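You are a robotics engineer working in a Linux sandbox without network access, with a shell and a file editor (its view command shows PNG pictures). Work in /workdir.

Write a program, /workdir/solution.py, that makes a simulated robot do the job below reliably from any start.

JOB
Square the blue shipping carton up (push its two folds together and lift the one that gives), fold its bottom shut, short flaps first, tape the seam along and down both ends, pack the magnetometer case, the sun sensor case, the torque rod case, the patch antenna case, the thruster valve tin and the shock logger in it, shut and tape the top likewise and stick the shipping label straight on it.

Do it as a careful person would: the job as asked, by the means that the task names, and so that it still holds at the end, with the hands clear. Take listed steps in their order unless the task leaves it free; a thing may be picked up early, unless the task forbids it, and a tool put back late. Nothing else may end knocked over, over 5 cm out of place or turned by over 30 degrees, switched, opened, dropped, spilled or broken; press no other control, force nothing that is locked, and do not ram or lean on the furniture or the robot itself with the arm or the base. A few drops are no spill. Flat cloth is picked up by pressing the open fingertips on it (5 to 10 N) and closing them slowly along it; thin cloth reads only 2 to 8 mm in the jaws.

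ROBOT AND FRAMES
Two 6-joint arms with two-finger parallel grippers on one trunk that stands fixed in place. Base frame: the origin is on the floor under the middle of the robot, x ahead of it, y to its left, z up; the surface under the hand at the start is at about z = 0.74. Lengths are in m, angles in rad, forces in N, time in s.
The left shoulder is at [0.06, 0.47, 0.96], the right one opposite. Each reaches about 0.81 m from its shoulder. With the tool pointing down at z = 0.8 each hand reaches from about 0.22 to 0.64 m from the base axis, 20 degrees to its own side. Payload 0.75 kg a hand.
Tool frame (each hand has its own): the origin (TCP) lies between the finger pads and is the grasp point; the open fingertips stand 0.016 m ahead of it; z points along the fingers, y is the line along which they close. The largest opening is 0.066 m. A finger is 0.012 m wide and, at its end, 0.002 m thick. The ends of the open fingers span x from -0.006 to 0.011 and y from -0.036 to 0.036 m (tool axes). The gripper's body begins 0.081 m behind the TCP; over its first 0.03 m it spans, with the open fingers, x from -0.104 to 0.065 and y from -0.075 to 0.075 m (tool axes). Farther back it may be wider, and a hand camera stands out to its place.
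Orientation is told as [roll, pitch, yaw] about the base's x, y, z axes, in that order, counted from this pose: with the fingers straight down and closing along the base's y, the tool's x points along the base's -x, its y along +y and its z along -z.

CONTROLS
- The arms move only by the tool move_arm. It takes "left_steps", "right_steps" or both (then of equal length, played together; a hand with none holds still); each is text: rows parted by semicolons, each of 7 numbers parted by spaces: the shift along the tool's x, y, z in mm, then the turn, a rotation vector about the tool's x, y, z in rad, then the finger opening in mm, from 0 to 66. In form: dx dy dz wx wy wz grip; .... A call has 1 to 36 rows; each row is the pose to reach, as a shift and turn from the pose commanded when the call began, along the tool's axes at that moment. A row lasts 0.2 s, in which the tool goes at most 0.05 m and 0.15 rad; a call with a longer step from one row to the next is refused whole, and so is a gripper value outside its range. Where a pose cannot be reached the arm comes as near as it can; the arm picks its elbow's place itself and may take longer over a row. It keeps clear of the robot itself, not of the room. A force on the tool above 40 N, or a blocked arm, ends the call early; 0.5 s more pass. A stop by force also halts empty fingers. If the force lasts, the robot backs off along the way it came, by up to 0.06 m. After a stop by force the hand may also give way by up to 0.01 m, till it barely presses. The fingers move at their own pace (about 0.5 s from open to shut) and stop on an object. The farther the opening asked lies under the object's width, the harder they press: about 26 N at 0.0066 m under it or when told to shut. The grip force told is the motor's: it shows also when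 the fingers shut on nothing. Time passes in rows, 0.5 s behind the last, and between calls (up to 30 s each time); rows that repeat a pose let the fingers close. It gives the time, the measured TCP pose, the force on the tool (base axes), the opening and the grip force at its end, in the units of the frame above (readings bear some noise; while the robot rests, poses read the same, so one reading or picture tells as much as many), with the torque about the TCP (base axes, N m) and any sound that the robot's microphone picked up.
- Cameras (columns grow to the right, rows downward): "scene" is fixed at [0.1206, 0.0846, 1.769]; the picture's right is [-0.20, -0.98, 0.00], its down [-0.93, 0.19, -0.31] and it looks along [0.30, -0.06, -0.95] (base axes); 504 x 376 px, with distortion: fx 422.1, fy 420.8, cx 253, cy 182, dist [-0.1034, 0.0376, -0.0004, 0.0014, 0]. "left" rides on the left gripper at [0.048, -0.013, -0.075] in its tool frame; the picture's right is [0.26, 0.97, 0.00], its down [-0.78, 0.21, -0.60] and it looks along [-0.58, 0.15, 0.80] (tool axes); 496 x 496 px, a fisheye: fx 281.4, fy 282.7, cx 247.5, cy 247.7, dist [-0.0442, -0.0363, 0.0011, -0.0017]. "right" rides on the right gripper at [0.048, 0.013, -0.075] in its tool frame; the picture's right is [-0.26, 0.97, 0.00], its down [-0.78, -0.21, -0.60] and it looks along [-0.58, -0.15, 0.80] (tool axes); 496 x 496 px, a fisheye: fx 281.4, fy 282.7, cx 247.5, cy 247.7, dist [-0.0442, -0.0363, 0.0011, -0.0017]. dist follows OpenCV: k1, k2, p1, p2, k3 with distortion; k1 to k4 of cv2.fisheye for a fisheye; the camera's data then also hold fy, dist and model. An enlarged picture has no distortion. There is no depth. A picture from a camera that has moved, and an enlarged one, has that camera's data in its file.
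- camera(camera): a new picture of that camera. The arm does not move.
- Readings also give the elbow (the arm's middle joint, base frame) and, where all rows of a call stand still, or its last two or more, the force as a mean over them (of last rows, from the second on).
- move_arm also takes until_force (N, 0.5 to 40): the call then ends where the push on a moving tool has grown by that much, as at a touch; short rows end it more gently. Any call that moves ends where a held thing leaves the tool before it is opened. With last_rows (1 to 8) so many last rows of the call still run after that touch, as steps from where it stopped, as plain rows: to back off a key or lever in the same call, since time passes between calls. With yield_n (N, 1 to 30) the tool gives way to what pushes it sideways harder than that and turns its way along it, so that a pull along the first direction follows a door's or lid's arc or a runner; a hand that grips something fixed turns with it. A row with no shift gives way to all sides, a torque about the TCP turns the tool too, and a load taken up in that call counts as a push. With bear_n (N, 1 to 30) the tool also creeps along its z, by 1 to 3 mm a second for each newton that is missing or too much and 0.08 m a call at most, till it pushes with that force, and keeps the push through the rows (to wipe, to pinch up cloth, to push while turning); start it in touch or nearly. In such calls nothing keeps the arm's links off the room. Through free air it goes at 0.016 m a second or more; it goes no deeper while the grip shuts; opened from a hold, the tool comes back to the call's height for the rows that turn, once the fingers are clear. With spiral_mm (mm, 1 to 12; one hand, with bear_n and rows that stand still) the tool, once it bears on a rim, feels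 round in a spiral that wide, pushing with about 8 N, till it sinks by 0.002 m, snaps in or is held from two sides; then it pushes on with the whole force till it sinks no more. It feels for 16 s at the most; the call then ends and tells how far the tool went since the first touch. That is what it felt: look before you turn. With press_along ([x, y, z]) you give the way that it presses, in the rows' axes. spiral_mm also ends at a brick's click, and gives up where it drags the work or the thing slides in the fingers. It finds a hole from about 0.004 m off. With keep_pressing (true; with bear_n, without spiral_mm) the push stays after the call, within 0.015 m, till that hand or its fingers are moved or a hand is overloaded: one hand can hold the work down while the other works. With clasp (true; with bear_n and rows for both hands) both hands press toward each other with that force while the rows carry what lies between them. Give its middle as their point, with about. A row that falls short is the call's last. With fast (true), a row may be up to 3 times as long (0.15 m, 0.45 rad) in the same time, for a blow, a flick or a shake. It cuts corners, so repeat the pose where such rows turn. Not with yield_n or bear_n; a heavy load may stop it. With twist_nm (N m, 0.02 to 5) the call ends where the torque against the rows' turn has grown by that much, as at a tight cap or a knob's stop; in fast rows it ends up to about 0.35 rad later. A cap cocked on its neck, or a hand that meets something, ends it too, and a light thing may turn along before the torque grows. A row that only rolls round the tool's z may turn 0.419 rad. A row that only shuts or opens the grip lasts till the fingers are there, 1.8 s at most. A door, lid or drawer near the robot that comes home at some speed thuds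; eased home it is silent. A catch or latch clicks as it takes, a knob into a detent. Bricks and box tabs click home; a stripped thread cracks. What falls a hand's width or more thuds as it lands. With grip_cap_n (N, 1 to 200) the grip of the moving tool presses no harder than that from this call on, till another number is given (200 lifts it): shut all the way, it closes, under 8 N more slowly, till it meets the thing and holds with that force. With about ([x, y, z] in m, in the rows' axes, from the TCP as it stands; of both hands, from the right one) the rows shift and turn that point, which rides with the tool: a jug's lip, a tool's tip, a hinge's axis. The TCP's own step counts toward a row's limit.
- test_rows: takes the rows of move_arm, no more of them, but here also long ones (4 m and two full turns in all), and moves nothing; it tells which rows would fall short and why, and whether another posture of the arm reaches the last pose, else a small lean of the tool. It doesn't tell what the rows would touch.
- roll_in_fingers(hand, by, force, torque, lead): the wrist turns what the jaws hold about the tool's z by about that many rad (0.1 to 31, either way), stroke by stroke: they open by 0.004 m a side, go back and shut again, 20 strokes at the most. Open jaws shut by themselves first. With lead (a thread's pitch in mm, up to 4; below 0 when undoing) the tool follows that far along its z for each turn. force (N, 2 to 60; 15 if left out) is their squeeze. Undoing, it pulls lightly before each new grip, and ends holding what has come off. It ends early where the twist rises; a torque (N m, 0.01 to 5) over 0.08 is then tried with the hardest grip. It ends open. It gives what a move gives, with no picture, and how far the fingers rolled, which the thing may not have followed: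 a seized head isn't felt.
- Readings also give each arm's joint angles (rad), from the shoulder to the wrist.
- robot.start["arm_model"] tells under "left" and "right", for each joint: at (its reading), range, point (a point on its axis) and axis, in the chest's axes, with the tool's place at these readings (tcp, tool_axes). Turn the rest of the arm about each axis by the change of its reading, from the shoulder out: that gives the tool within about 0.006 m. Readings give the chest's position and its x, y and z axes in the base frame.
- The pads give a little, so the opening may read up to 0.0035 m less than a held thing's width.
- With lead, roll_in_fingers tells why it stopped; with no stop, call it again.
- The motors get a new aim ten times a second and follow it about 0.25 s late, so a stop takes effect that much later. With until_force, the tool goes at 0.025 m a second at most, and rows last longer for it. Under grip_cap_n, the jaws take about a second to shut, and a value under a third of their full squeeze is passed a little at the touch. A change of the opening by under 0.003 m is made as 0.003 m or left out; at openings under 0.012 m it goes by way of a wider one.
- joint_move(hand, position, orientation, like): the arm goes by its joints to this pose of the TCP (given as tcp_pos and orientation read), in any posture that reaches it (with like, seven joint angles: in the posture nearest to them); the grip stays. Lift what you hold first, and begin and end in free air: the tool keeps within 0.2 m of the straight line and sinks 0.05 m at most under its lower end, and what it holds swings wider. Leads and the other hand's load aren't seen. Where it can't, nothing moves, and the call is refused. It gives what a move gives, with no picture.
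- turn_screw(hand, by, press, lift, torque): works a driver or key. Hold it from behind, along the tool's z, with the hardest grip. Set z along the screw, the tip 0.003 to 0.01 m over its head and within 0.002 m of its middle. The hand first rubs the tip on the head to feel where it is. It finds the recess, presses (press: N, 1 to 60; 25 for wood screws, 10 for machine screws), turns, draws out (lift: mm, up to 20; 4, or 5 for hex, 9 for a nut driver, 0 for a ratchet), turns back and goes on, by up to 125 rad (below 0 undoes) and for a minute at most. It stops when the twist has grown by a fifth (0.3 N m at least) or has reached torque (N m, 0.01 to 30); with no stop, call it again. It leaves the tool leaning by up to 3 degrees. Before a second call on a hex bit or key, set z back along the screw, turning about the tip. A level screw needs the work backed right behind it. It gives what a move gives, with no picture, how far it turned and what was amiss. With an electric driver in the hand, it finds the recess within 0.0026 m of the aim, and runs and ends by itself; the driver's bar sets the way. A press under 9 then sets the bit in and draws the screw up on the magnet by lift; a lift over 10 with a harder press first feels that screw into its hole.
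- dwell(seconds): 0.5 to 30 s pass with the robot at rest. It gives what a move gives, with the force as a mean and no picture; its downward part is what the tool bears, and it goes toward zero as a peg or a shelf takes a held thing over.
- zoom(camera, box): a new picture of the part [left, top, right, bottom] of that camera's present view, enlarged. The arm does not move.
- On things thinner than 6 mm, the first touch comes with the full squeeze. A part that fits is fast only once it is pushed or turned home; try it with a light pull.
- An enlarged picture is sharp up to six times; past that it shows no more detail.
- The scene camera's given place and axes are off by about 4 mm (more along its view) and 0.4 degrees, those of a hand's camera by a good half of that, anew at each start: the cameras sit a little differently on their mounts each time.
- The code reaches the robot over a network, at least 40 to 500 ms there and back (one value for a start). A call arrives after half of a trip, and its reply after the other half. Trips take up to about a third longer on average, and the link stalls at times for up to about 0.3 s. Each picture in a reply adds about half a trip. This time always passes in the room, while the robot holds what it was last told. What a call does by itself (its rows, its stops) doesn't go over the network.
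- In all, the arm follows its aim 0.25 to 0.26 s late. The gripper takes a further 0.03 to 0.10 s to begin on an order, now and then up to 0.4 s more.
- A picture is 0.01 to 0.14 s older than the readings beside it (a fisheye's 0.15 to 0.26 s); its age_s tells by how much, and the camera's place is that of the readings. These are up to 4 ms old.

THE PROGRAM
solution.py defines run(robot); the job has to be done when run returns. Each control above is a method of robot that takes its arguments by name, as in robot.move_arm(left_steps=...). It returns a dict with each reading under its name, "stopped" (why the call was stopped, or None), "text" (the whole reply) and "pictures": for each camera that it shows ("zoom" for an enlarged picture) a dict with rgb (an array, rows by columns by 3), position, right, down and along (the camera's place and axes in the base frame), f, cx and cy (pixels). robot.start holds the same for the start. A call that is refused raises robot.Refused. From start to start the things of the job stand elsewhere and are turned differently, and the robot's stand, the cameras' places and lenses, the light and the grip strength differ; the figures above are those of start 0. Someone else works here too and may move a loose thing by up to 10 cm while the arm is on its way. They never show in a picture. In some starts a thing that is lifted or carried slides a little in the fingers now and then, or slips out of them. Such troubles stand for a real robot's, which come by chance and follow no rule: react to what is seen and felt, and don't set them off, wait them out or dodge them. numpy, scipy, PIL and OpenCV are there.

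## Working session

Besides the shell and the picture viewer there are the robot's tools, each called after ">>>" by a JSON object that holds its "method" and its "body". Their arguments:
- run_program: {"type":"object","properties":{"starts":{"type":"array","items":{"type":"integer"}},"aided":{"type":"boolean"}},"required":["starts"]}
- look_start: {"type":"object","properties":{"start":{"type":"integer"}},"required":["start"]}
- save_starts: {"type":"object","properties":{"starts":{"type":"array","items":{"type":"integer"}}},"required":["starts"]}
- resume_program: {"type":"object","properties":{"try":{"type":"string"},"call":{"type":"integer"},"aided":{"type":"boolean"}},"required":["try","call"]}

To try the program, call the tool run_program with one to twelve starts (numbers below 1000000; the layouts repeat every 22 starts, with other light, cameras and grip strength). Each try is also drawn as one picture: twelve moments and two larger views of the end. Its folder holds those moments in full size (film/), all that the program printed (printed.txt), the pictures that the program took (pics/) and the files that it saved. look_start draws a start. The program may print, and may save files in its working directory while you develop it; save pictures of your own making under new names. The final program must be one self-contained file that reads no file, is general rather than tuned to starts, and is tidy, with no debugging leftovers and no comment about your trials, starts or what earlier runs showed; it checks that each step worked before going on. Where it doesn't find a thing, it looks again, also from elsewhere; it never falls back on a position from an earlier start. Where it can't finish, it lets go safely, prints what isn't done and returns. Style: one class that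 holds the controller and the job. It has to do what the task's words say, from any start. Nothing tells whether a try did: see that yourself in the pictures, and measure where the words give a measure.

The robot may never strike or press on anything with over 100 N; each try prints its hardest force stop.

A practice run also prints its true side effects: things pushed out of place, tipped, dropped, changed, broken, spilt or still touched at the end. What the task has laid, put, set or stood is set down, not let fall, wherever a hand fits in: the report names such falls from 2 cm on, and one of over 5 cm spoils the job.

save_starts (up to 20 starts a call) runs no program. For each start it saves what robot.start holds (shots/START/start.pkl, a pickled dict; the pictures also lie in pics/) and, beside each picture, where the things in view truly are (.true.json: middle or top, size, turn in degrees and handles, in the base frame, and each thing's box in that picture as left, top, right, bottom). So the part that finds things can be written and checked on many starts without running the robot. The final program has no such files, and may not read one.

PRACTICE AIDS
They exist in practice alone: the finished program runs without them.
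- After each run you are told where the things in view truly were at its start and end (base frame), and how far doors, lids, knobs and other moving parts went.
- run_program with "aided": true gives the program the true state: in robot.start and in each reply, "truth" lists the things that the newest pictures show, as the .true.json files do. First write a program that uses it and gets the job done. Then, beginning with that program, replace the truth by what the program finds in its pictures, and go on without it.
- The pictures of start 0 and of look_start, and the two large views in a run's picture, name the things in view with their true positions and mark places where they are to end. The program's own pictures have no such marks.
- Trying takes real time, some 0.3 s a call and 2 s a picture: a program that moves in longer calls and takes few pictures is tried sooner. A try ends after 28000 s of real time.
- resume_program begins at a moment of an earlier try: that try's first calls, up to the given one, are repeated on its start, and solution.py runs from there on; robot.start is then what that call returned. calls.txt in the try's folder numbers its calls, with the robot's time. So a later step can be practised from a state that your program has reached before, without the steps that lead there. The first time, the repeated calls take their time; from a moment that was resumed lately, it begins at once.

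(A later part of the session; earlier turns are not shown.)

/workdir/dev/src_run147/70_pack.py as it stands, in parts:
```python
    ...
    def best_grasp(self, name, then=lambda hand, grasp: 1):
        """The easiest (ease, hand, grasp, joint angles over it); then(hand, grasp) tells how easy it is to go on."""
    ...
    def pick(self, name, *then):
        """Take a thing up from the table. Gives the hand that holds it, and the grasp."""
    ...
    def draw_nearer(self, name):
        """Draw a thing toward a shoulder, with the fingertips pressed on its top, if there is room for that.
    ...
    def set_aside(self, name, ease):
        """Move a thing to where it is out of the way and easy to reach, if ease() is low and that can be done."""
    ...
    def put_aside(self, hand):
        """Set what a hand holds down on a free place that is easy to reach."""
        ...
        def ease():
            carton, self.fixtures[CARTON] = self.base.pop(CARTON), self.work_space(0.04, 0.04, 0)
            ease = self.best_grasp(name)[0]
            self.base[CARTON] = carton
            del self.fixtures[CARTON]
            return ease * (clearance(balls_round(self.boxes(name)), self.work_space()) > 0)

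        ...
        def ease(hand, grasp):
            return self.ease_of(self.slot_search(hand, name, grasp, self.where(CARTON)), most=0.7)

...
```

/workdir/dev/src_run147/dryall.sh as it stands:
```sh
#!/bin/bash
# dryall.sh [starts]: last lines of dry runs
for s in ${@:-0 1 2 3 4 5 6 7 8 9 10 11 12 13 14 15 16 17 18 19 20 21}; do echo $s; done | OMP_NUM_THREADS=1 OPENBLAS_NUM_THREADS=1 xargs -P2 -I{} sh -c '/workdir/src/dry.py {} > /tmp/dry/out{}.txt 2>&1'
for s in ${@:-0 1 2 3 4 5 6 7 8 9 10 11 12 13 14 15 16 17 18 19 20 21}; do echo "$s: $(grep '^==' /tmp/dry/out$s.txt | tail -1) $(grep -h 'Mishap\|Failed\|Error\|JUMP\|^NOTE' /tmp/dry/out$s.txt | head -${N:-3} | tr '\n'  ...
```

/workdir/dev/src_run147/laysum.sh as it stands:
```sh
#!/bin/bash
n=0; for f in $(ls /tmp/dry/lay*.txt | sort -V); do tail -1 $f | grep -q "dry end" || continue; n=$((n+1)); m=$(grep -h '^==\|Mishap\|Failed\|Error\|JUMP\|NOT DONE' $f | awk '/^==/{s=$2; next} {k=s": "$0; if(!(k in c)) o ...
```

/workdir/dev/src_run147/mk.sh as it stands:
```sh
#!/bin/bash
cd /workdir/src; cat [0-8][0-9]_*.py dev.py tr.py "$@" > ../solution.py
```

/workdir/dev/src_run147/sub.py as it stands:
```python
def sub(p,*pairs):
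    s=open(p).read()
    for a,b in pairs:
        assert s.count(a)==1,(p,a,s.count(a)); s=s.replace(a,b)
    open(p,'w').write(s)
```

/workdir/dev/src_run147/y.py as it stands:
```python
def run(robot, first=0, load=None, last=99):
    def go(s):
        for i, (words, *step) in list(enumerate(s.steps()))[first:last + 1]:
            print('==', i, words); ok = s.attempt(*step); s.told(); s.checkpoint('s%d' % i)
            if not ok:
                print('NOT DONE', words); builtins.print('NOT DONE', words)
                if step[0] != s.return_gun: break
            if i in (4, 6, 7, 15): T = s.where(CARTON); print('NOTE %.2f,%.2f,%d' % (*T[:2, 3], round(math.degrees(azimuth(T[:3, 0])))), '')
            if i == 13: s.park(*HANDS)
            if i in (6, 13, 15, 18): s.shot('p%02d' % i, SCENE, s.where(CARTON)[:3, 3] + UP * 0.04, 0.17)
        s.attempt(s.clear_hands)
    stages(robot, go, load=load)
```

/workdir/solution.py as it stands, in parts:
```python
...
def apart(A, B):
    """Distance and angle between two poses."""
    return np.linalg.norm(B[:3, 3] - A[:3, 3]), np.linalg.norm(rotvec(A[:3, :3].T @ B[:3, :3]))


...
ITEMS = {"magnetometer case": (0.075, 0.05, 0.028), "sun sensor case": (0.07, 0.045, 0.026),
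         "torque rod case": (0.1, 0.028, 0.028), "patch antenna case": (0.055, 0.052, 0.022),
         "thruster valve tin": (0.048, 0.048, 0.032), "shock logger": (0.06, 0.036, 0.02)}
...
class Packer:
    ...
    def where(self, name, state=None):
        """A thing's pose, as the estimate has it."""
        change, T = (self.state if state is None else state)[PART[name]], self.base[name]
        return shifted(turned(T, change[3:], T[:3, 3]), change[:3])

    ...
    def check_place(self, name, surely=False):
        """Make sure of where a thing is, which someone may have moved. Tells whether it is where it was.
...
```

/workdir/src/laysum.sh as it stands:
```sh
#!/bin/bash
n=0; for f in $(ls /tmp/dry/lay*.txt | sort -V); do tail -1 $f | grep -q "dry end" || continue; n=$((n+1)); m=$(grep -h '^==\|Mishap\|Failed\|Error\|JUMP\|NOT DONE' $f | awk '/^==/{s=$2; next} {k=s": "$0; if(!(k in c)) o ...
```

```bash
cd /workdir/src; cat 70_pack.py; grep -n "== 10" -B3 -A25 /tmp/dry/lay22.txt | cut -c1-200 | head -70; head -12 /tmp/dry/lay22.txt | cut -c1-200
```

```text
    # ------------------------------------------------------------ packing

    def item_grasps(self, name, pitches):
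        """Ways (hand pose in the thing's frame, width, pitch) to take a thing from the table by two of its sides.

        The hand rolls only so far that its upper finger still gets well below the thing's top.
        """
        T = self.where(name)
        edges = [edge for edge in self.boxes(name)[:, 1:].reshape(-1, 3)
                 if abs(edge[2]) < 0.002 and 0.009 < math.hypot(*edge) < 0.029]
        for side, pitch, edge, sign in itertools.product((0, 1, -1), pitches, edges, (1, -1)):
            width = 2 * math.hypot(*edge)
            roll = side * min(12, math.degrees((2 * (T[2, 3] - TABLE) - 0.014) / (width + 0.011)))
            H = facing((*T[:2, 3], 0), -UP, y=edge * sign) @ rolled(roll) @ pitched(pitch)
            ends = apply(H, [(x, y * (width / 2 + 0.011), 0) for x in (-0.006, 0.011) for y in (-1, 1)])
            yield inverse(T) @ shifted(H, UP * (TABLE + 0.004 - ends[:, 2].min())), width, pitch

    def best_grasp(self, name, then=lambda hand, grasp: 1):
        """The easiest (ease, hand, grasp, joint angles over it); then(hand, grasp) tells how easy it is to go on."""
        T, best = self.where(name), (0,)

        def path(grasp):
            H = T @ grasp[0]
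            return {hand: [backed(H, 0.085), H, shifted(backed(H, 0.03), UP * 0.03)]}

        hands = sorted(HANDS, key=lambda hand: math.dist(SHOULDER[hand], T[:3, 3]))
        for hand, pitch in itertools.product(hands, PITCHES):
            grasps = list(self.item_grasps(name, [pitch]))
            try:
                grasp, q = self.easiest("take the " + name, grasps, path, name, "table", least=1.2 * best[0], most=0.7,
                                        opening=grasps[0][1] + 0.018)
            except Failed:
                continue
            ease = min(self.ease, then(hand, grasp))
            if ease > 1.2 * best[0]:
                best = ease, hand, grasp, q[hand]
        return best

    def glide(self, hand, path, speed, slack=0.008):
        """Lead a hand along a path. Tells whether nothing holds it back at the end."""
        return (self.move({hand: path}, speed, rest=1) and np.linalg.norm(self.lag(hand)) < slack
                and self.reading[hand + "_force"][2] < 18)

    def pick(self, name, *then):
        """Take a thing up from the table. Gives the hand that holds it, and the grasp."""
        chosen = []

        def plan():
            ease, *chosen[:] = self.best_grasp(name, *then)
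            if not ease:
                raise Failed(f"there is no room to take the {name}")
            self.park(OTHER[chosen[0]])
            return {chosen[0]: (chosen[2], chosen[1][1] + 0.018)}

        self.approach(name, plan)
        hand, (hold, width, _), _ = chosen
        H = self.where(name) @ hold
        if not (self.glide(hand, [backed(H, 0.035), backed(H, 0.012)], 0.07)
                and self.glide(hand, shifted(H, -self.lag(hand)), 0.03)):
            raise Failed(f"the fingers don't get round the {name}")
        self.set_grip({hand: 0})
        if abs(self.gap(hand) - width) > 0.006:
            raise Failed(f"the {name} isn't between the fingers")
        self.hold(hand, name, hold)
        self.move({hand: [shifted(H, UP * 0.012), shifted(backed(H, 0.03), UP * 0.03)]}, 0.05)
        return chosen[:2]

    def put(self, hand, name, path, q):
        """Take what a hand holds down a path, set it on what it meets in the last stretch, and go back the same way.

        Gives the thing's pose, once the hand's camera has shown that it, and not bare card, is there.
        """
        self.travel(hand, q)
        if not self.glide(hand, path[1:-1], 0.07, 0.012):
            raise Failed(f"something is in the way of the {name}")
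        for t in (0.35, 0.7, 1):
            if not self.glide(hand, blend(path[-2], path[-1], t), 0.03):
                break
        T = self.at(hand) @ inverse(self.holds[name])
        self.let_go(hand, self.gap(hand) + 0.013)
        self.move({hand: path[-2]}, 0.07)
        top = apply(T, circle(UP * ITEMS[name][2] / 2, 0.012))
        bare = self.looks_like(CARTON, top, hand, 0.05).mean() > 0.85
        self.move({hand: path[-3::-1]}, 0.07)
        if bare:
            self.expect(name, T)
            self.fallen.add(name)
            raise Failed(f"the {name} isn't where it was set down")
        return T

    def draw_nearer(self, name):
        """Draw a thing toward a shoulder, with the fingertips pressed on its top, if there is room for that.

        They press just beyond its middle or, if that is too far, as near to its edge as won't tip it. A hand that has
        to lean far is shut and rolled, so that the rubber still touches.
        """
        chosen = []

        def shift(hand, turn):
            return rot(UP * rad(turn)) @ unit((SHOULDER[hand] - self.where(name)[:3, 3]) * (1, 1, 0)) * 0.09

        def path(choice):
            far, (hand, turn), (tilt, roll), swivel = choice
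            by, boxes = shift(hand, turn), self.boxes(name)
            spare = np.maximum(np.linalg.norm(boxes[0, 1:], axis=1) - 0.017, 0.001)
            nearer = 1 / (np.abs(unit(boxes[0, 1:]) @ unit(by)) / spare).max() if far else -0.006
            spot = vec(*boxes[0, 0, :2], corners(boxes)[..., 2].max()) + unit(by) * nearer
            corner = pose(R=rot(UP * rad(roll))) @ pose((-0.011, 0, 0))
            first, last = [pointing(p, -unit(shift(hand, swivel)), tilt, x=-UP) @ corner
                           for p, tilt in ((spot, tilt), (spot + by, min(tilt, 35)))]
            return {hand: [shifted(backed(first, 0.04), UP * 0.04), shifted(first, UP * 0.008), first, last,
                           shifted(last, UP * 0.05)]}

        def plan():
            balls, others = balls_round(self.boxes(name)), self.surroundings(name, "table")
            ways = [(hand, turn) for turn in (0, 25, -25, 50, -50) for hand in HANDS
                    if min(clearance(balls + (*shift(hand, turn) * t, 0), others) for t in (0.3, 0.6, 1)) > 0.003]
            leans = (30, 0), (40, 0), (48, 65), (48, -65), (55, 65), (55, -65)
            choices = itertools.product((False, True), ways, leans, (0, 25, -25))
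            chosen[:] = self.easiest("", choices, path, name, opening=0.012, least=0.17, most=0.45)
            self.park(*[hand for hand in HANDS if hand not in chosen[1]])
            return {hand: (q, 0 if chosen[0][2][1] else 0.012) for hand, q in chosen[1].items()}

        try:
            self.approach(name, plan)
        except Failed:
            return
        (hand, (_, over, first, last, away)), = path(chosen[0]).items()
        self.move({hand: over}, 0.06)
        self.move({hand: [self.pressing(hand, H, -UP * 7) for H in (first, last)] + [away]}, 0.03)
        self.expect(name, shifted(self.where(name), shift(*chosen[0][1])))
        self.park(hand)
        self.check_place(name)

    def set_aside(self, name, ease):
        """Move a thing to where it is out of the way and easy to reach, if ease() is low and that can be done."""
        if name in self.fallen:
            self.check_place(name)
        for _ in range(3):
            if ease() < 0.3 and self.best_grasp(name)[0] < 0.3:
                self.draw_nearer(name)
        if ease() < 0.3 and self.best_grasp(name)[0]:
            self.put_aside(self.pick(name)[0])

    def put_aside(self, hand):
        """Set what a hand holds down on a free place that is easy to reach."""
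        name = self.holding[hand]
        T, hold = self.taken_from[name], self.holds[name]
        taken = np.vstack([self.surroundings("table", "platform"), self.work_space()])

        def path(choice):
            place, turn = choice
            H = turned(T @ hold, UP * turn, T[:3, 3])
            H = shifted(H, place - T[:3, 3] - UP * 0.001)
            return {hand: [shifted(backed(H, 0.03), UP * 0.04), shifted(H, UP * 0.02), H]}

        places = [p for p in level_grid((self.edge + 0.07, -0.6), (0.6, 0.6), 0.025, T[2, 3]).reshape(-1, 3)
                  if 0.3 < math.dist(p[:2], SHOULDER[hand][:2]) < 0.53]
        places.sort(key=lambda p: math.dist(p, T[:3, 3]) - 8 * min(clearance(vec(*p, 0)[None], taken), 0.085))
        lying = azimuth((T @ hold)[:3, 0])
        choices = [(p, azimuth(SHOULDER[hand] - p) - lying + rad(turn)) for p in places[:12] for turn in (0, 60, -60)]
        choice, q = self.easiest("set down the " + name, choices, path, "table", most=0.6)
        self.expect(name, resting_on(self.put(hand, name, path(choice)[hand], q[hand]), T))
        self.park(hand)
        self.check_place(name)

    def work_space(self, longer=0.07, wider=0.11, ahead=0.02):
        """Where the carton is going to stand, with a margin."""
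        x, y = self.spots(ACROSS)[0][:2, 3]
        return box((x + ahead, y, TABLE), (WIDTH + wider, LENGTH + longer, 0.4))

    def make_room(self):
        """Clear the carton's place, and bring in what would be hard to reach once it stands there."""
        def ease():
            carton, self.fixtures[CARTON] = self.base.pop(CARTON), self.work_space(0.04, 0.04, 0)
            ease = self.best_grasp(name)[0]
            self.base[CARTON] = carton
            del self.fixtures[CARTON]
            return ease * (clearance(balls_round(self.boxes(name)), self.work_space()) > 0)

        self.look_round()
        for name in ITEMS:
            if not self.attempt(self.set_aside, name, ease):
                self.clear_hands()

    def slot_search(self, hand, name, grasp, T):
        """Ways for a held thing into its slot.

        The gripper's rail is nearly as wide as the carton. So the hand leans to the slot, and keeps each end of the
        rail away from its flap while that end passes the rim.
        """
        (x, y), (hold, width, own) = SLOTS[name], grasp
        ends = carton_boxes(SQUARE, np.zeros(4), SQUARE)[[3, 4, 9, 10]]
        body = np.vstack([finger_balls(width + 0.013), PALM])

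        def path(choice):
            sign, pitch, lean = choice
            roll = math.degrees(math.asin(y / (0.112 * math.cos(rad(pitch)))))
            R = rolled(roll) @ facing((0, 0, 0), -UP, y=(0, sign, 0)) @ pitched(pitch)
            thing = corners(placed(R @ inverse(hold), SHAPES[name])).reshape(-1, 3)
            low = shifted(R, vec(x, y, FLOOR - thing[:, 2].min()) - thing.mean(0) * (1, 1, 0))
            to_rim = HINGE[0] + FLAP - np.sort(apply(low, RAIL)[:, 2].reshape(2, 2, 2).min(axis=(0, 2)))
            first, second = [shifted(low, (0, aside * np.sign(y), up))
                             for aside, up in zip((0.005, -0.008), to_rim + (-0.005, 0.008))]
            high = turned(first, (0, rad(lean) * (1 if hand == LEFT else -1), 0), first[:3, 3])
            high = shifted(high, (-0.3 * x, 0, 0.215 - to_rim[0]))
            return [high, blend(high, first, 0.5), first, second, shifted(low, UP * 0.04), low]

        def margin(choice):
            return min(clearance(np.c_[apply(H, body[:, :3]), body[:, 3]], ends) for H in path(choice))

        pitches = [own + more for more in (0, 6, -6, 12, -12, 18, -18, 24, -24)
                   if -37 < own + more < 31 and ITEMS[name][0] * abs(more) < 1.5]
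        choices = ((sign, pitch, lean) for least, most in ((0.011, 1), (0.004, 0.011)) for pitch in pitches
                   for lean in (0, 15, 30) for sign in (1, -1) if least < margin((sign, pitch, lean)) <= most)
        return choices, lambda choice: {hand: [T @ H for H in path(choice)]}, width

    def ease_of_packing(self, T, most=0.9):
        """How easy it is to put in the things that are left, with the carton at a pose."""
        for name in filter(self.base.__contains__, ITEMS):
            hand = min(HANDS, key=lambda hand: math.dist(SHOULDER[hand], self.where(name)[:3, 3]))
            most = max(self.ease_of(self.slot_search(hand, name, next(self.item_grasps(name, [pitch])), T), most=most)
                       for pitch in (12, -24))
        return most

    def fell_in(self, name):
        """Tells whether a thing that slipped out of the hand went into the carton."""
        def over_carton(margin):
            place = apply(inverse(self.where(CARTON)), self.where(name)[:3, 3])
            return (np.abs(place[:2]) < vec(LENGTH, WIDTH) / 2 + margin).all()

        likely = over_carton(0.05)
        try:
            self.check_place(name)
        except Failed:
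            if likely:
                return True
            raise
        return over_carton(0)

    def pack(self, name):
        """Set a thing down in its slot, after moving it or the carton if either is hard to reach."""
        def ease(hand, grasp):
            return self.ease_of(self.slot_search(hand, name, grasp, self.where(CARTON)), most=0.7)

        if name in self.fallen and self.fell_in(name):
            del self.base[name]
            return
        self.check_place(name)
        if self.best_grasp(name, ease)[0] < 0.3:
            self.see_carton()
            if self.ease_of_packing(self.where(CARTON)) < 0.3:
                self.park(*HANDS)
                self.slide_open(ACROSS, self.ease_of_packing)
            self.set_aside(name, lambda: self.best_grasp(name, ease)[0])
        hand, grasp = self.pick(name, ease)
        self.see_carton()
        choices, path, _ = self.slot_search(hand, name, grasp, self.where(CARTON))
        choice, q = self.easiest("pack the " + name, choices, path, CARTON, most=0.7, laden=False)
        self.put(hand, name, path(choice)[hand], q[hand])
61-  easiest take the sun sensor case ['T', 0.045, 0] {'l': (0.98, [-0.5, 0.3, 1.9, 0.0, 0.9, 1.9])}
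62-  easiest pack the sun sensor case [-1, 0, 0] {'l': (0.82, [-1.0, 0.5, 1.1, 0.3, 1.3, 0.5])}
63-checkpoint s9 call 307
64:== 10 pack the torque rod case
65-Mishap: there is no room to take the torque rod case.
66-Mishap: there is no room to take the torque rod case.
67-Mishap: there is no room to take the torque rod case.
68-Mishap: there is no room to take the torque rod case.
69-checkpoint s10 call 317
70-NOT DONE pack the torque rod case
71-NOT DONE pack the torque rod case
72-dry end 0 777.2999999999995
== go
== 0 check the arms by their cameras
checkpoint s0 call 2
== 1 find the things
LAYOUT {'cart': [0.394, -0.175, -97.007], 'magn': [0.616, 0.283, -226.137], 'sun ': [0.385, 0.275, -136.946], 'torq': [0.646, 0.114, 59.738], 'patc': [0.375, 0.092, 197.448], 'thru': [0.597, 0.149, -8
checkpoint s1 call 4
== 2 make room
  easiest take the magnetometer case ['T', 0.05, 0] {'l': (0.69, [-0.4, 0.9, 0.9, 0.2, 1.3, -2.8])}
  easiest take the sun sensor case ['T', 0.045, 0] {'l': (0.98, [-0.5, 0.3, 1.9, 0.0, 0.9, 1.9])}
  easiest take the patch antenna case ['T', 0.055, 0] {'l': (0.97, [-0.9, 0.6, 1.4, 0.0, 1.1, -2.8])}
  easiest set down the patch antenna case [[0.505, 0.25, 0.751], 3.949] {'l': (1.0, [-0.5, 0.6, 1.4, 0.0, 1.1, 0.0])}
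  easiest take the thruster valve tin ['T', 0.048, -12] {'l': (0.67, [-0.5, 0.8, 1.1, -0.1, 1.0, -0.3])}
```

```bash
cd /workdir/src; sed -n 5,22p /tmp/dry/lay22.txt | cut -c1-420; grep -n "NOTE" /tmp/dry/lay22.txt; cat 80_job.py; cat drylay.sh; ./laysum.sh
```

```text
LAYOUT {'cart': [0.394, -0.175, -97.007], 'magn': [0.616, 0.283, -226.137], 'sun ': [0.385, 0.275, -136.946], 'torq': [0.646, 0.114, 59.738], 'patc': [0.375, 0.092, 197.448], 'thru': [0.597, 0.149, -8.695], 'shoc': [0.549, 0.015, -211.808], 'ship': [0.64, -0.502, -76.854], 'tape': [0.453, -0.576, 3.156], 'edge': 0.26, 'foot': [0.7, -0.147, 0.11]}
checkpoint s1 call 4
== 2 make room
  easiest take the magnetometer case ['T', 0.05, 0] {'l': (0.69, [-0.4, 0.9, 0.9, 0.2, 1.3, -2.8])}
  easiest take the sun sensor case ['T', 0.045, 0] {'l': (0.98, [-0.5, 0.3, 1.9, 0.0, 0.9, 1.9])}
  easiest take the patch antenna case ['T', 0.055, 0] {'l': (0.97, [-0.9, 0.6, 1.4, 0.0, 1.1, -2.8])}
  easiest set down the patch antenna case [[0.505, 0.25, 0.751], 3.949] {'l': (1.0, [-0.5, 0.6, 1.4, 0.0, 1.1, 0.0])}
  easiest take the thruster valve tin ['T', 0.048, -12] {'l': (0.67, [-0.5, 0.8, 1.1, -0.1, 1.0, -0.3])}
  easiest take the shock logger ['T', 0.036, -36] {'l': (0.76, [-0.8, 0.7, 1.4, 0.4, 0.4, -0.6])}
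  easiest set down the shock logger [[0.53, 0.375, 0.75], 1.403] {'l': (0.97, [-0.5, 0.5, 1.8, 0.8, 0.9, -1.9])}
checkpoint s2 call 39
== 3 square the carton up
  easiest reach the folds [0.035, 28, 0, 0, 0, 0] {'l': (0.99, [-0.9, 0.8, 1.3, -0.5, 0.8, -0.5])}
  easiest reach the folds [0, 28, 0, 0, 0, 0] {'r': (0.99, [-0.3, 0.2, 2.3, 0.7, 0.9, -0.7])}
  easiest reach the folds [0.035, 28, 0, 0.0, 0, 1] {'l': (0.99, [-0.9, 0.8, 1.3, -0.5, 0.8, -0.5])}
  easiest reach the folds [0, 28, 0, 0.0, 0, 1] {'r': (0.99, [-0.2, 0.1, 2.3, 0.6, 1.0, -0.5])}
checkpoint s3 call 82
== 4 stand it bottom up
26:NOTE 0.35,0.00,90 
41:NOTE 0.35,-0.16,135 
55:NOTE 0.35,0.04,90 

    # ------------------------------------------------------------ the job

    def shut_and_tape(self):
        """Fold the upper flaps, the short ones first, and tape them, going on from where they are seen to be."""
        half_done = [(a, 88, b, 88) for a, b in ((0, 0), (48, 48), (90, 48), (48, 90))]
        self.see_carton(self.flaps(), *half_done, (0, 0, 0, 0))
        if self.flaps()[1::2].min() < 76:
            self.fold_short_flaps()
        if self.flaps()[::2].max() < 20:
            self.slide_open(ASLANT, self.ease_of_taping)
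        self.fold_long_flaps()
        self.take_gun()
        self.lay_tape()

    def turn_over(self):
        """Stand the carton on its taped bottom, if possible where it is easy to pack."""
        if not self.lower_flaps:
            self.lower_flaps = SQUARE
            self.expect_carton(self.where(CARTON) @ rolled(180), (90, 0, 0, 0, 0))
        self.make_room()
        self.stand_up(lambda T, most: max(min(most, 0.25), self.ease_of_packing(T, most)))

    def clear_hands(self):
        """Draw the hands back from what they touch, lay down what they hold, and park them."""
        for hand in sorted(HANDS, key=lambda hand: bool(self.holding[hand])):
            name, T = self.holding[hand], self.at(hand)
            if not name and self.reading[hand + "_grip_force"] > 5:
                self.let_go(hand, self.gap(hand) + 0.015)
            path = [T, backed(T, 0.008), shifted(backed(T, 0.012), UP * 0.06)]
            if T[2, 3] < 1 and rehearse(hand, path, start=self.posture(hand))[0]:
                self.move({hand: path}, 0.06)
            if name == GUN:
                self.lift_gun()
                self.put_gun_back()
            elif name in ITEMS:
                self.put_aside(hand)
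            self.park(hand)

    def attempt(self, step, *arguments):
        """Do a step. After a mishap, clear the hands and begin it anew. Tells whether it got done."""
        for again in range(4):
            try:
                if again:
                    self.clear_hands()
                step(*arguments)
                return True
            except (Failed, self.robot.Refused, LookupError, ValueError, cv2.error) as mishap:
                print(f"Mishap: {mishap}.")
        return False

    def steps(self):
        """The job, as (what it is in words, the step, its arguments)."""
        return [("check the arms by their cameras", self.calibrate), ("find the things", self.survey),
                ("make room", self.make_room), ("square the carton up", self.square_up),
                ("stand it bottom up", self.stand_up), ("shut and tape its bottom", self.shut_and_tape),
                ("put the tape gun down", self.return_gun), ("turn the carton over", self.turn_over),
                *[("pack the " + name, self.pack, name) for name in ITEMS],
                ("shut and tape the top", self.shut_and_tape), ("put the tape gun back", self.return_gun),
                ("lay the label on", self.lay_label), ("press its end on", self.smooth_label),
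                ("see that the label is straight", self.check_label)]

    def do_job(self):
        """Do the steps in their order, up to one that fails; a tape gun that is astray doesn't hold up the rest."""
        undone, stuck = [], False
        for words, step, *arguments in self.steps():
            if stuck or not self.attempt(step, *arguments):
                undone.append(words)
                stuck = stuck or step != self.return_gun
        if self.holding[RIGHT] == LABEL:
            self.attempt(self.return_label)
        self.attempt(self.clear_hands)
        print(f"Not done: {'; '.join(undone)}." if undone else "The carton is packed, taped and labelled.")


def run(robot):
    Packer(robot).do_job()
#!/bin/bash
# drylay.sh seeds...: dry runs on made-up layouts
for s in "$@"; do echo $s; done | OMP_NUM_THREADS=1 OPENBLAS_NUM_THREADS=1 xargs -P${P:-1} -I{} sh -c 'LAY={} /workdir/src/dry.py $(({} % 22)) > /tmp/dry/lay{}.txt 2>&1'
lay8 3: JUMP left 0.5625576779762299 x1; 
lay22 10: Mishap: there is no room to take the torque rod case. x4; 10: NOT DONE pack the torque rod case x2; 
44 done
```

```bash
cd /workdir/src; PYTHONPATH=. python3 - <<'E'
from sub import sub
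sub('70_pack.py',
('''        """Move a thing to where it is out of the way and easy to reach, if ease() is low and that can be done."""
        if name in self.fallen:
            self.check_place(name)
        for _ in range(3):
            if ease() < 0.3 and self.best_grasp(name)[0] < 0.3:
                self.draw_nearer(name)
''','''        """Move a thing to where it is out of the way and easy to reach, if ease() is low and that can be done.

        One that is far is first drawn nearer; of one that is hemmed in, the neighbours are moved.
        """
        if name in self.fallen:
            self.check_place(name)
        for _ in range(3):
            if ease() < 0.3 and self.best_grasp(name)[0] < 0.3:
                self.draw_nearer(name)
        for other in ITEMS:
            near = other != name and other in self.base and apart(self.where(name), self.where(other))[0] < 0.1
            if near and not self.best_grasp(name)[0] and self.best_grasp(other)[0]:
                self.put_aside(self.pick(other)[0])
                return self.set_aside(name, ease)
'''))
E
./mk.sh y.py; cp ../solution.py /tmp/sol_b.py; time SOL=/tmp/sol_b.py LAY=22 ./dry.py 0 > /tmp/l22.txt 2>&1; grep -v "easiest reach" /tmp/l22.txt | sed -n 5,22p | cut -c1-160; grep -n "Mishap\|NOT DONE\|dry end" /tmp/l22.txt
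```

```text
LAYOUT {'cart': [0.394, -0.175, -97.007], 'magn': [0.616, 0.283, -226.137], 'sun ': [0.385, 0.275, -136.946], 'torq': [0.646, 0.114, 59.738], 'patc': [0.375, 0.
checkpoint s1 call 4
== 2 make room
  easiest take the magnetometer case ['T', 0.05, 0] {'l': (0.69, [-0.4, 0.9, 0.9, 0.2, 1.3, -2.8])}
  easiest take the sun sensor case ['T', 0.045, 0] {'l': (0.98, [-0.5, 0.3, 1.9, 0.0, 0.9, 1.9])}
  easiest take the thruster valve tin ['T', 0.048, -12] {'l': (0.67, [-0.5, 0.8, 1.1, -0.1, 1.0, -0.3])}
  easiest set down the thruster valve tin [[0.505, 0.25, 0.756], -0.352] {'l': (0.99, [-0.3, 0.5, 1.6, -0.3, 0.8, 0.3])}
  easiest take the torque rod case ['T', 0.028, 0] {'l': (0.92, [-0.5, 0.7, 1.1, 0.0, 1.0, -1.6])}
  easiest take the patch antenna case ['T', 0.055, 0] {'l': (0.97, [-0.9, 0.6, 1.4, 0.0, 1.1, -2.8])}
  easiest set down the patch antenna case [[0.455, 0.375, 0.751], 4.172] {'l': (1.0, [-0.2, 0.4, 1.8, 0.0, 0.9, 0.0])}
  easiest take the thruster valve tin ['T', 0.048, 0] {'l': (0.98, [-0.5, 0.6, 1.4, 0.0, 1.1, -1.5])}
  easiest take the shock logger ['T', 0.036, -36] {'l': (0.76, [-0.8, 0.7, 1.4, 0.4, 0.4, -0.6])}
  easiest set down the shock logger [[0.58, 0.425, 0.75], 1.516] {'l': (0.97, [-0.4, 0.6, 1.6, 0.8, 0.9, -1.8])}
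checkpoint s2 call 64
== 3 square the carton up
checkpoint s3 call 110
== 4 stand it bottom up
  easiest hold the carton T {'l': (0.98, [-0.7, 0.8, 1.7, 1.0, -1.2, 1.1])}
109:dry end 0 1347.7999999999972
real	0m36.243s
user	0m35.910s
sys	0m0.204s
```

```bash
cd /workdir/src; PYTHONPATH=. python3 - <<'E'
from sub import sub
sub('70_pack.py',
('''        for _ in range(3):
            if ease() < 0.3 and self.best_grasp(name)[0] < 0.3:
                self.draw_nearer(name)
        for other in ITEMS:
            near = other != name and other in self.base and apart(self.where(name), self.where(other))[0] < 0.1
            if near and not self.best_grasp(name)[0] and self.best_grasp(other)[0]:
                self.put_aside(self.pick(other)[0])
                return self.set_aside(name, ease)
''','''        for _ in range(3):
            if ease() >= 0.3 or self.best_grasp(name)[0] >= 0.3:
                break
            self.draw_nearer(name)
            for other in filter(self.base.__contains__, ITEMS):
                beside = 0 < apart(self.where(name), self.where(other))[0] < 0.1
                if beside and not self.best_grasp(name)[0] and self.best_grasp(other)[0]:
                    self.put_aside(self.pick(other)[0])
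'''))
E
./mk.sh y.py; cp ../solution.py /tmp/sol_b.py; SOL=/tmp/sol_b.py LAY=22 ./dry.py 0 > /tmp/l22.txt 2>&1; grep -n "Mishap\|NOT DONE\|dry end" /tmp/l22.txt; SOL=/tmp/sol_b.py N=4 ./dryall.sh 7 13 20 21 2 3 2>&1 | tail; ./laysum.sh
```

```text
109:dry end 0 1347.7999999999972
7: == 18 see that the label is straight NOTE 0.35,0.00,90  NOTE 0.32,-0.10,145  NOTE 0.42,0.04,90  NOTE 0.35,-0.10,145   dry end 7 1276.9
13: == 18 see that the label is straight NOTE 0.35,0.00,90  NOTE 0.35,-0.16,135  NOTE 0.35,-0.04,90  NOTE 0.35,-0.10,145   dry end 13 1366.
20: == 18 see that the label is straight NOTE slide_flat [ 0.31  -0.064] NOTE to [ 0.36 -0.07] NOTE 0.35,0.00,90  NOTE 0.35,-0.16,135   dry end 20 1335.
21: == 18 see that the label is straight NOTE 0.35,0.00,90  NOTE 0.35,-0.16,135  NOTE 0.35,-0.04,90  NOTE 0.35,-0.10,145   dry end 21 1338.
2: == 18 see that the label is straight NOTE 0.35,0.00,90  NOTE 0.32,-0.10,145  NOTE 0.35,0.00,90  NOTE 0.35,-0.10,145   dry end 2 1202.1
3: == 18 see that the label is straight NOTE 0.39,0.00,90  NOTE 0.39,-0.16,135  NOTE 0.39,0.04,105  NOTE 0.39,-0.13,135   dry end 3 1269.5
lay8 3: JUMP left 0.5625576779762299 x1; 
lay22 10: Mishap: there is no room to take the torque rod case. x4; 10: NOT DONE pack the torque rod case x2; 
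47 done
```

>>> {"method": "run_program", "body": {"starts": [177,178,179,180,181,182,184,185,186,187,188,227]}}

```text
start 177: the program ran to its end; ended at 1444 s after 582 calls; force stops 0; side effects: none; picture: runs/152_start177/film.png
truly, at the start (base frame, m): blue shipping carton middle [0.402, -0.063, 0.742], turned -87.0 degrees; magnetometer case middle [0.589, 0.076, 0.754], turned 91.0 degrees; blue shipping carton inside top [0.357, -0.066, 0.828], turned -87.0 degrees; sun sensor case middle [0.314, 0.209, 0.753], turned -7.0 degrees; torque rod case middle [0.447, 0.349, 0.754], turned 2.0 degrees; patch antenna case middle [0.415, 0.176, 0.751], turned 110.0 degrees; thruster valve tin middle [0.501, 0.227, 0.756], turned -138.0 degrees; shock logger middle [0.319, 0.351, 0.75], turned 152.0 degrees; shipping label middle [0.68, -0.469, 0.815], turned -72.0 degrees; blue shipping carton left bottom flap middle [0.31, -0.034, 0.749], turned to 0.0 degrees (shut 90.0, open 0.0); blue shipping carton front bottom flap middle [0.308, -0.069, 0.742], turned to 0.0 degrees (shut 90.0, open 0.0); blue shipping carton left wall middle [0.4, -0.028, 0.749], turned to 2.0 degrees (shut 90.0, open 0.0); blue shipping carton back bottom flap middle [0.318, -0.238, 0.752], turned to 0.0 degrees (shut 90.0, open 0.0); blue shipping carton back wall middle [0.412, -0.233, 0.752], turned to 178.0 degrees (shut 90.0, open 0.0); blue shipping carton left top flap middle [0.49, -0.023, 0.749], turned to 0.0 degrees (shut 90.0, open 0.0); blue shipping carton front top flap middle [0.496, -0.058, 0.742], turned to 0.0 degrees (shut 90.0, open 0.0)
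truly, at the end (base frame, m): blue shipping carton middle [0.393, -0.02, 0.792], turned -28.0 degrees; magnetometer case middle [0.433, -0.098, 0.761], turned 153.0 degrees; blue shipping carton inside top [0.352, -0.097, 0.748], turned -28.0 degrees; sun sensor case middle [0.365, -0.055, 0.758], turned 153.0 degrees; torque rod case middle [0.394, -0.157, 0.761], turned 158.0 degrees; patch antenna case middle [0.294, -0.018, 0.758], turned 158.0 degrees; thruster valve tin middle [0.323, -0.123, 0.761], turned 98.0 degrees; shock logger middle [0.26, -0.081, 0.757], turned 147.0 degrees; shipping label middle [0.332, -0.131, 0.845], turned 63.0 degrees; red tape gun middle [0.433, -0.492, 0.769], turned 21.0 degrees
truly, parts that move: blue shipping carton left bottom flap turns from 90 (shut) to 0 (open) degrees: 0 at the start, 0 to 149.6 on the way, 89.7 at the end; blue shipping carton front bottom flap turns from 90 (shut) to 0 (open) degrees: 0 at the start, 0 to 90.3 on the way, 90 at the end; blue shipping carton left wall turns from 90 (shut) to 0 (open) degrees: 2 at the start, 2 to 92.1 on the way, 90.7 at the end; blue shipping carton back bottom flap turns from 90 (shut) to 0 (open) degrees: 0 at the start, -0.2 to 90.3 on the way, 90 at the end; blue shipping carton back wall turns from 90 (shut) to 0 (open) degrees: 178 at the start, 45 to 178 on the way, 89.3 at the end; blue shipping carton left top flap turns from 90 (shut) to 0 (open) degrees: 0 at the start, 0 to 143.6 on the way, 89.9 at the end; blue shipping carton front top flap turns from 90 (shut) to 0 (open) degrees: 0 at the start, -0.1 to 90.3 on the way, 90.2 at the end; blue shipping carton back top flap turns from 90 (shut) to 0 (open) degrees: 0 at the start, -1.9 to 90.3 on the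 way, 90 at the end

start 178: the program ran to its end; ended at 1579 s after 551 calls; force stops 0; side effects: none; picture: runs/152_start178/film.png
truly, at the start (base frame, m): magnetometer case middle [0.372, 0.307, 0.754], turned 64.0 degrees; blue shipping carton inside top [0.374, 0.082, 0.828], turned -103.0 degrees; sun sensor case middle [0.615, 0.26, 0.753], turned -177.0 degrees; torque rod case middle [0.668, 0.43, 0.754], turned -19.0 degrees; patch antenna case middle [0.534, 0.287, 0.751], turned 175.0 degrees; thruster valve tin middle [0.454, 0.323, 0.756], turned -95.0 degrees; shock logger middle [0.411, 0.509, 0.75], turned -163.0 degrees; shipping label middle [0.696, -0.346, 0.815], turned -66.0 degrees; blue shipping carton back bottom flap middle [0.288, -0.072, 0.752], turned to 0.0 degrees (shut 90.0, open 0.0); blue shipping carton back wall middle [0.38, -0.093, 0.752], turned to 178.0 degrees (shut 90.0, open 0.0); blue shipping carton front bottom flap middle [0.326, 0.093, 0.742], turned to 0.0 degrees (shut 90.0, open 0.0); blue shipping carton left bottom flap middle [0.338, 0.127, 0.749], turned to 0.0 degrees (shut 90.0, open 0.0); blue shipping carton left wall middle [0.426, 0.107, 0.749], turned to 2.0 degrees (shut 90.0, open 0.0); blue shipping carton back top flap middle [0.471, -0.114, 0.752], turned to 0.0 degrees (shut 90.0, open 0.0); blue shipping carton front top flap middle [0.509, 0.052, 0.742], turned to 0.0 degrees (shut 90.0, open 0.0); blue shipping carton left top flap middle [0.513, 0.087, 0.749], turned to 0.0 degrees (shut 90.0, open 0.0)
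truly, at the end (base frame, m): blue shipping carton middle [0.394, -0.023, 0.792], turned -31.0 degrees; magnetometer case middle [0.433, -0.103, 0.761], turned 146.0 degrees; blue shipping carton inside top [0.35, -0.097, 0.748], turned -31.0 degrees; sun sensor case middle [0.362, -0.056, 0.758], turned 149.0 degrees; torque rod case middle [0.387, -0.157, 0.761], turned -29.0 degrees; patch antenna case middle [0.297, -0.018, 0.758], turned -116.0 degrees; thruster valve tin middle [0.322, -0.122, 0.759], turned -29.0 degrees; shock logger middle [0.264, -0.081, 0.757], turned 150.0 degrees; shipping label middle [0.326, -0.131, 0.846], turned 60.0 degrees
truly, parts that move: blue shipping carton back bottom flap turns from 90 (shut) to 0 (open) degrees: 0 at the start, -1 to 90.3 on the way, 90 at the end; blue shipping carton back wall turns from 90 (shut) to 0 (open) degrees: 178 at the start, 45 to 178 on the way, 89.1 at the end; blue shipping carton front bottom flap turns from 90 (shut) to 0 (open) degrees: 0 at the start, -0.2 to 90.3 on the way, 90 at the end; blue shipping carton left bottom flap turns from 90 (shut) to 0 (open) degrees: 0 at the start, 0 to 150.6 on the way, 89.7 at the end; blue shipping carton left wall turns from 90 (shut) to 0 (open) degrees: 2 at the start, 2 to 92.1 on the way, 90.9 at the end; blue shipping carton back top flap turns from 90 (shut) to 0 (open) degrees: 0 at the start, -3.1 to 90.3 on the way, 90.1 at the end; blue shipping carton front top flap turns from 90 (shut) to 0 (open) degrees: 0 at the start, -0.5 to 90.3 on the way, 90.2 at the end; blue shipping carton left top flap turns from 90 (shut) to 0 (open) degrees: 0 at the start, 0 to 143.6 on the way, 89.9 at the end

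start 179: the program ran to its end; ended at 1484 s after 599 calls; force stops 0; side effects: none; picture: runs/152_start179/film.png
truly, at the start (base frame, m): magnetometer case middle [0.64, 0.16, 0.754], turned -96.0 degrees; blue shipping carton inside top [0.425, 0.005, 0.828], turned -90.0 degrees; sun sensor case middle [0.371, 0.182, 0.753], turned 133.0 degrees; torque rod case middle [0.575, 0.305, 0.754], turned 88.0 degrees; patch antenna case middle [0.5, 0.313, 0.751], turned -145.0 degrees; thruster valve tin middle [0.651, 0.271, 0.756], turned 103.0 degrees; shock logger middle [0.383, 0.393, 0.75], turned -32.0 degrees; shipping label middle [0.735, -0.4, 0.815], turned -90.0 degrees; blue shipping carton back bottom flap middle [0.376, -0.165, 0.752], turned to 0.0 degrees (shut 90.0, open 0.0); blue shipping carton front bottom flap middle [0.376, 0.005, 0.742], turned to 0.0 degrees (shut 90.0, open 0.0); blue shipping carton back wall middle [0.47, -0.165, 0.752], turned to 178.0 degrees (shut 90.0, open 0.0); blue shipping carton left bottom flap middle [0.38, 0.04, 0.749], turned to 0.0 degrees (shut 90.0, open 0.0); blue shipping carton left wall middle [0.47, 0.04, 0.749], turned to 2.0 degrees (shut 90.0, open 0.0); blue shipping carton back top flap middle [0.564, -0.165, 0.752], turned to 0.0 degrees (shut 90.0, open 0.0); blue shipping carton front top flap middle [0.564, 0.005, 0.742], turned to 0.0 degrees (shut 90.0, open 0.0); blue shipping carton left top flap middle [0.56, 0.04, 0.749], turned to 0.0 degrees (shut 90.0, open 0.0)
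truly, at the end (base frame, m): blue shipping carton middle [0.421, -0.025, 0.792], turned -28.0 degrees; magnetometer case middle [0.466, -0.104, 0.761], turned -33.0 degrees; blue shipping carton inside top [0.38, -0.102, 0.748], turned -28.0 degrees; sun sensor case middle [0.394, -0.062, 0.758], turned 152.0 degrees; torque rod case middle [0.42, -0.159, 0.761], turned 153.0 degrees; patch antenna case middle [0.327, -0.027, 0.758], turned 158.0 degrees; thruster valve tin middle [0.347, -0.12, 0.761], turned 70.0 degrees; shock logger middle [0.291, -0.086, 0.757], turned 145.0 degrees; shipping label middle [0.357, -0.136, 0.845], turned 62.0 degrees
truly, parts that move: blue shipping carton back bottom flap turns from 90 (shut) to 0 (open) degrees: 0 at the start, -0.5 to 90.3 on the way, 90 at the end; blue shipping carton front bottom flap turns from 90 (shut) to 0 (open) degrees: 0 at the start, -0.5 to 90.3 on the way, 90 at the end; blue shipping carton back wall turns from 90 (shut) to 0 (open) degrees: 178 at the start, 45 to 178 on the way, 89.1 at the end; blue shipping carton left bottom flap turns from 90 (shut) to 0 (open) degrees: 0 at the start, 0 to 150.6 on the way, 89.7 at the end; blue shipping carton left wall turns from 90 (shut) to 0 (open) degrees: 2 at the start, 2 to 92.1 on the way, 90.9 at the end; blue shipping carton back top flap turns from 90 (shut) to 0 (open) degrees: 0 at the start, -1.2 to 90.3 on the way, 90 at the end; blue shipping carton front top flap turns from 90 (shut) to 0 (open) degrees: 0 at the start, 0 to 90.3 on the way, 90.1 at the end; blue shipping carton left top flap turns from 90 (shut) to 0 (open) degrees: 0 at the start, 0 to 143.7 on the way, 89.9 at the end

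start 180: the program ran to its end; ended at 927 s after 350 calls; force stops 1, the hardest at 45 N; side effects: none; picture: runs/152_start180/film.png
truly, at the start (base frame, m): blue shipping carton middle [0.355, 0.014, 0.742], turned -77.0 degrees; magnetometer case middle [0.452, 0.347, 0.754], turned 130.0 degrees; blue shipping carton inside top [0.311, 0.004, 0.828], turned -77.0 degrees; sun sensor case middle [0.295, 0.361, 0.753], turned -83.0 degrees; torque rod case middle [0.651, 0.191, 0.754], turned -94.0 degrees; patch antenna case middle [0.435, 0.251, 0.751], turned -99.0 degrees; thruster valve tin middle [0.584, 0.301, 0.756], turned -6.0 degrees; shock logger middle [0.367, 0.467, 0.75], turned 113.0 degrees; shipping label middle [0.728, -0.36, 0.815], turned -74.0 degrees; blue shipping carton left wall middle [0.347, 0.048, 0.749], turned to 2.0 degrees (shut 90.0, open 0.0); blue shipping carton front bottom flap middle [0.263, -0.007, 0.742], turned to 0.0 degrees (shut 90.0, open 0.0); blue shipping carton left bottom flap middle [0.259, 0.028, 0.749], turned to 0.0 degrees (shut 90.0, open 0.0); blue shipping carton back wall middle [0.392, -0.152, 0.752], turned to 178.0 degrees (shut 90.0, open 0.0); blue shipping carton front top flap middle [0.446, 0.034, 0.742], turned to 0.0 degrees (shut 90.0, open 0.0); blue shipping carton left top flap middle [0.435, 0.068, 0.749], turned to 0.0 degrees (shut 90.0, open 0.0); blue shipping carton back bottom flap middle [0.301, -0.173, 0.752], turned to 0.0 degrees (shut 90.0, open 0.0)
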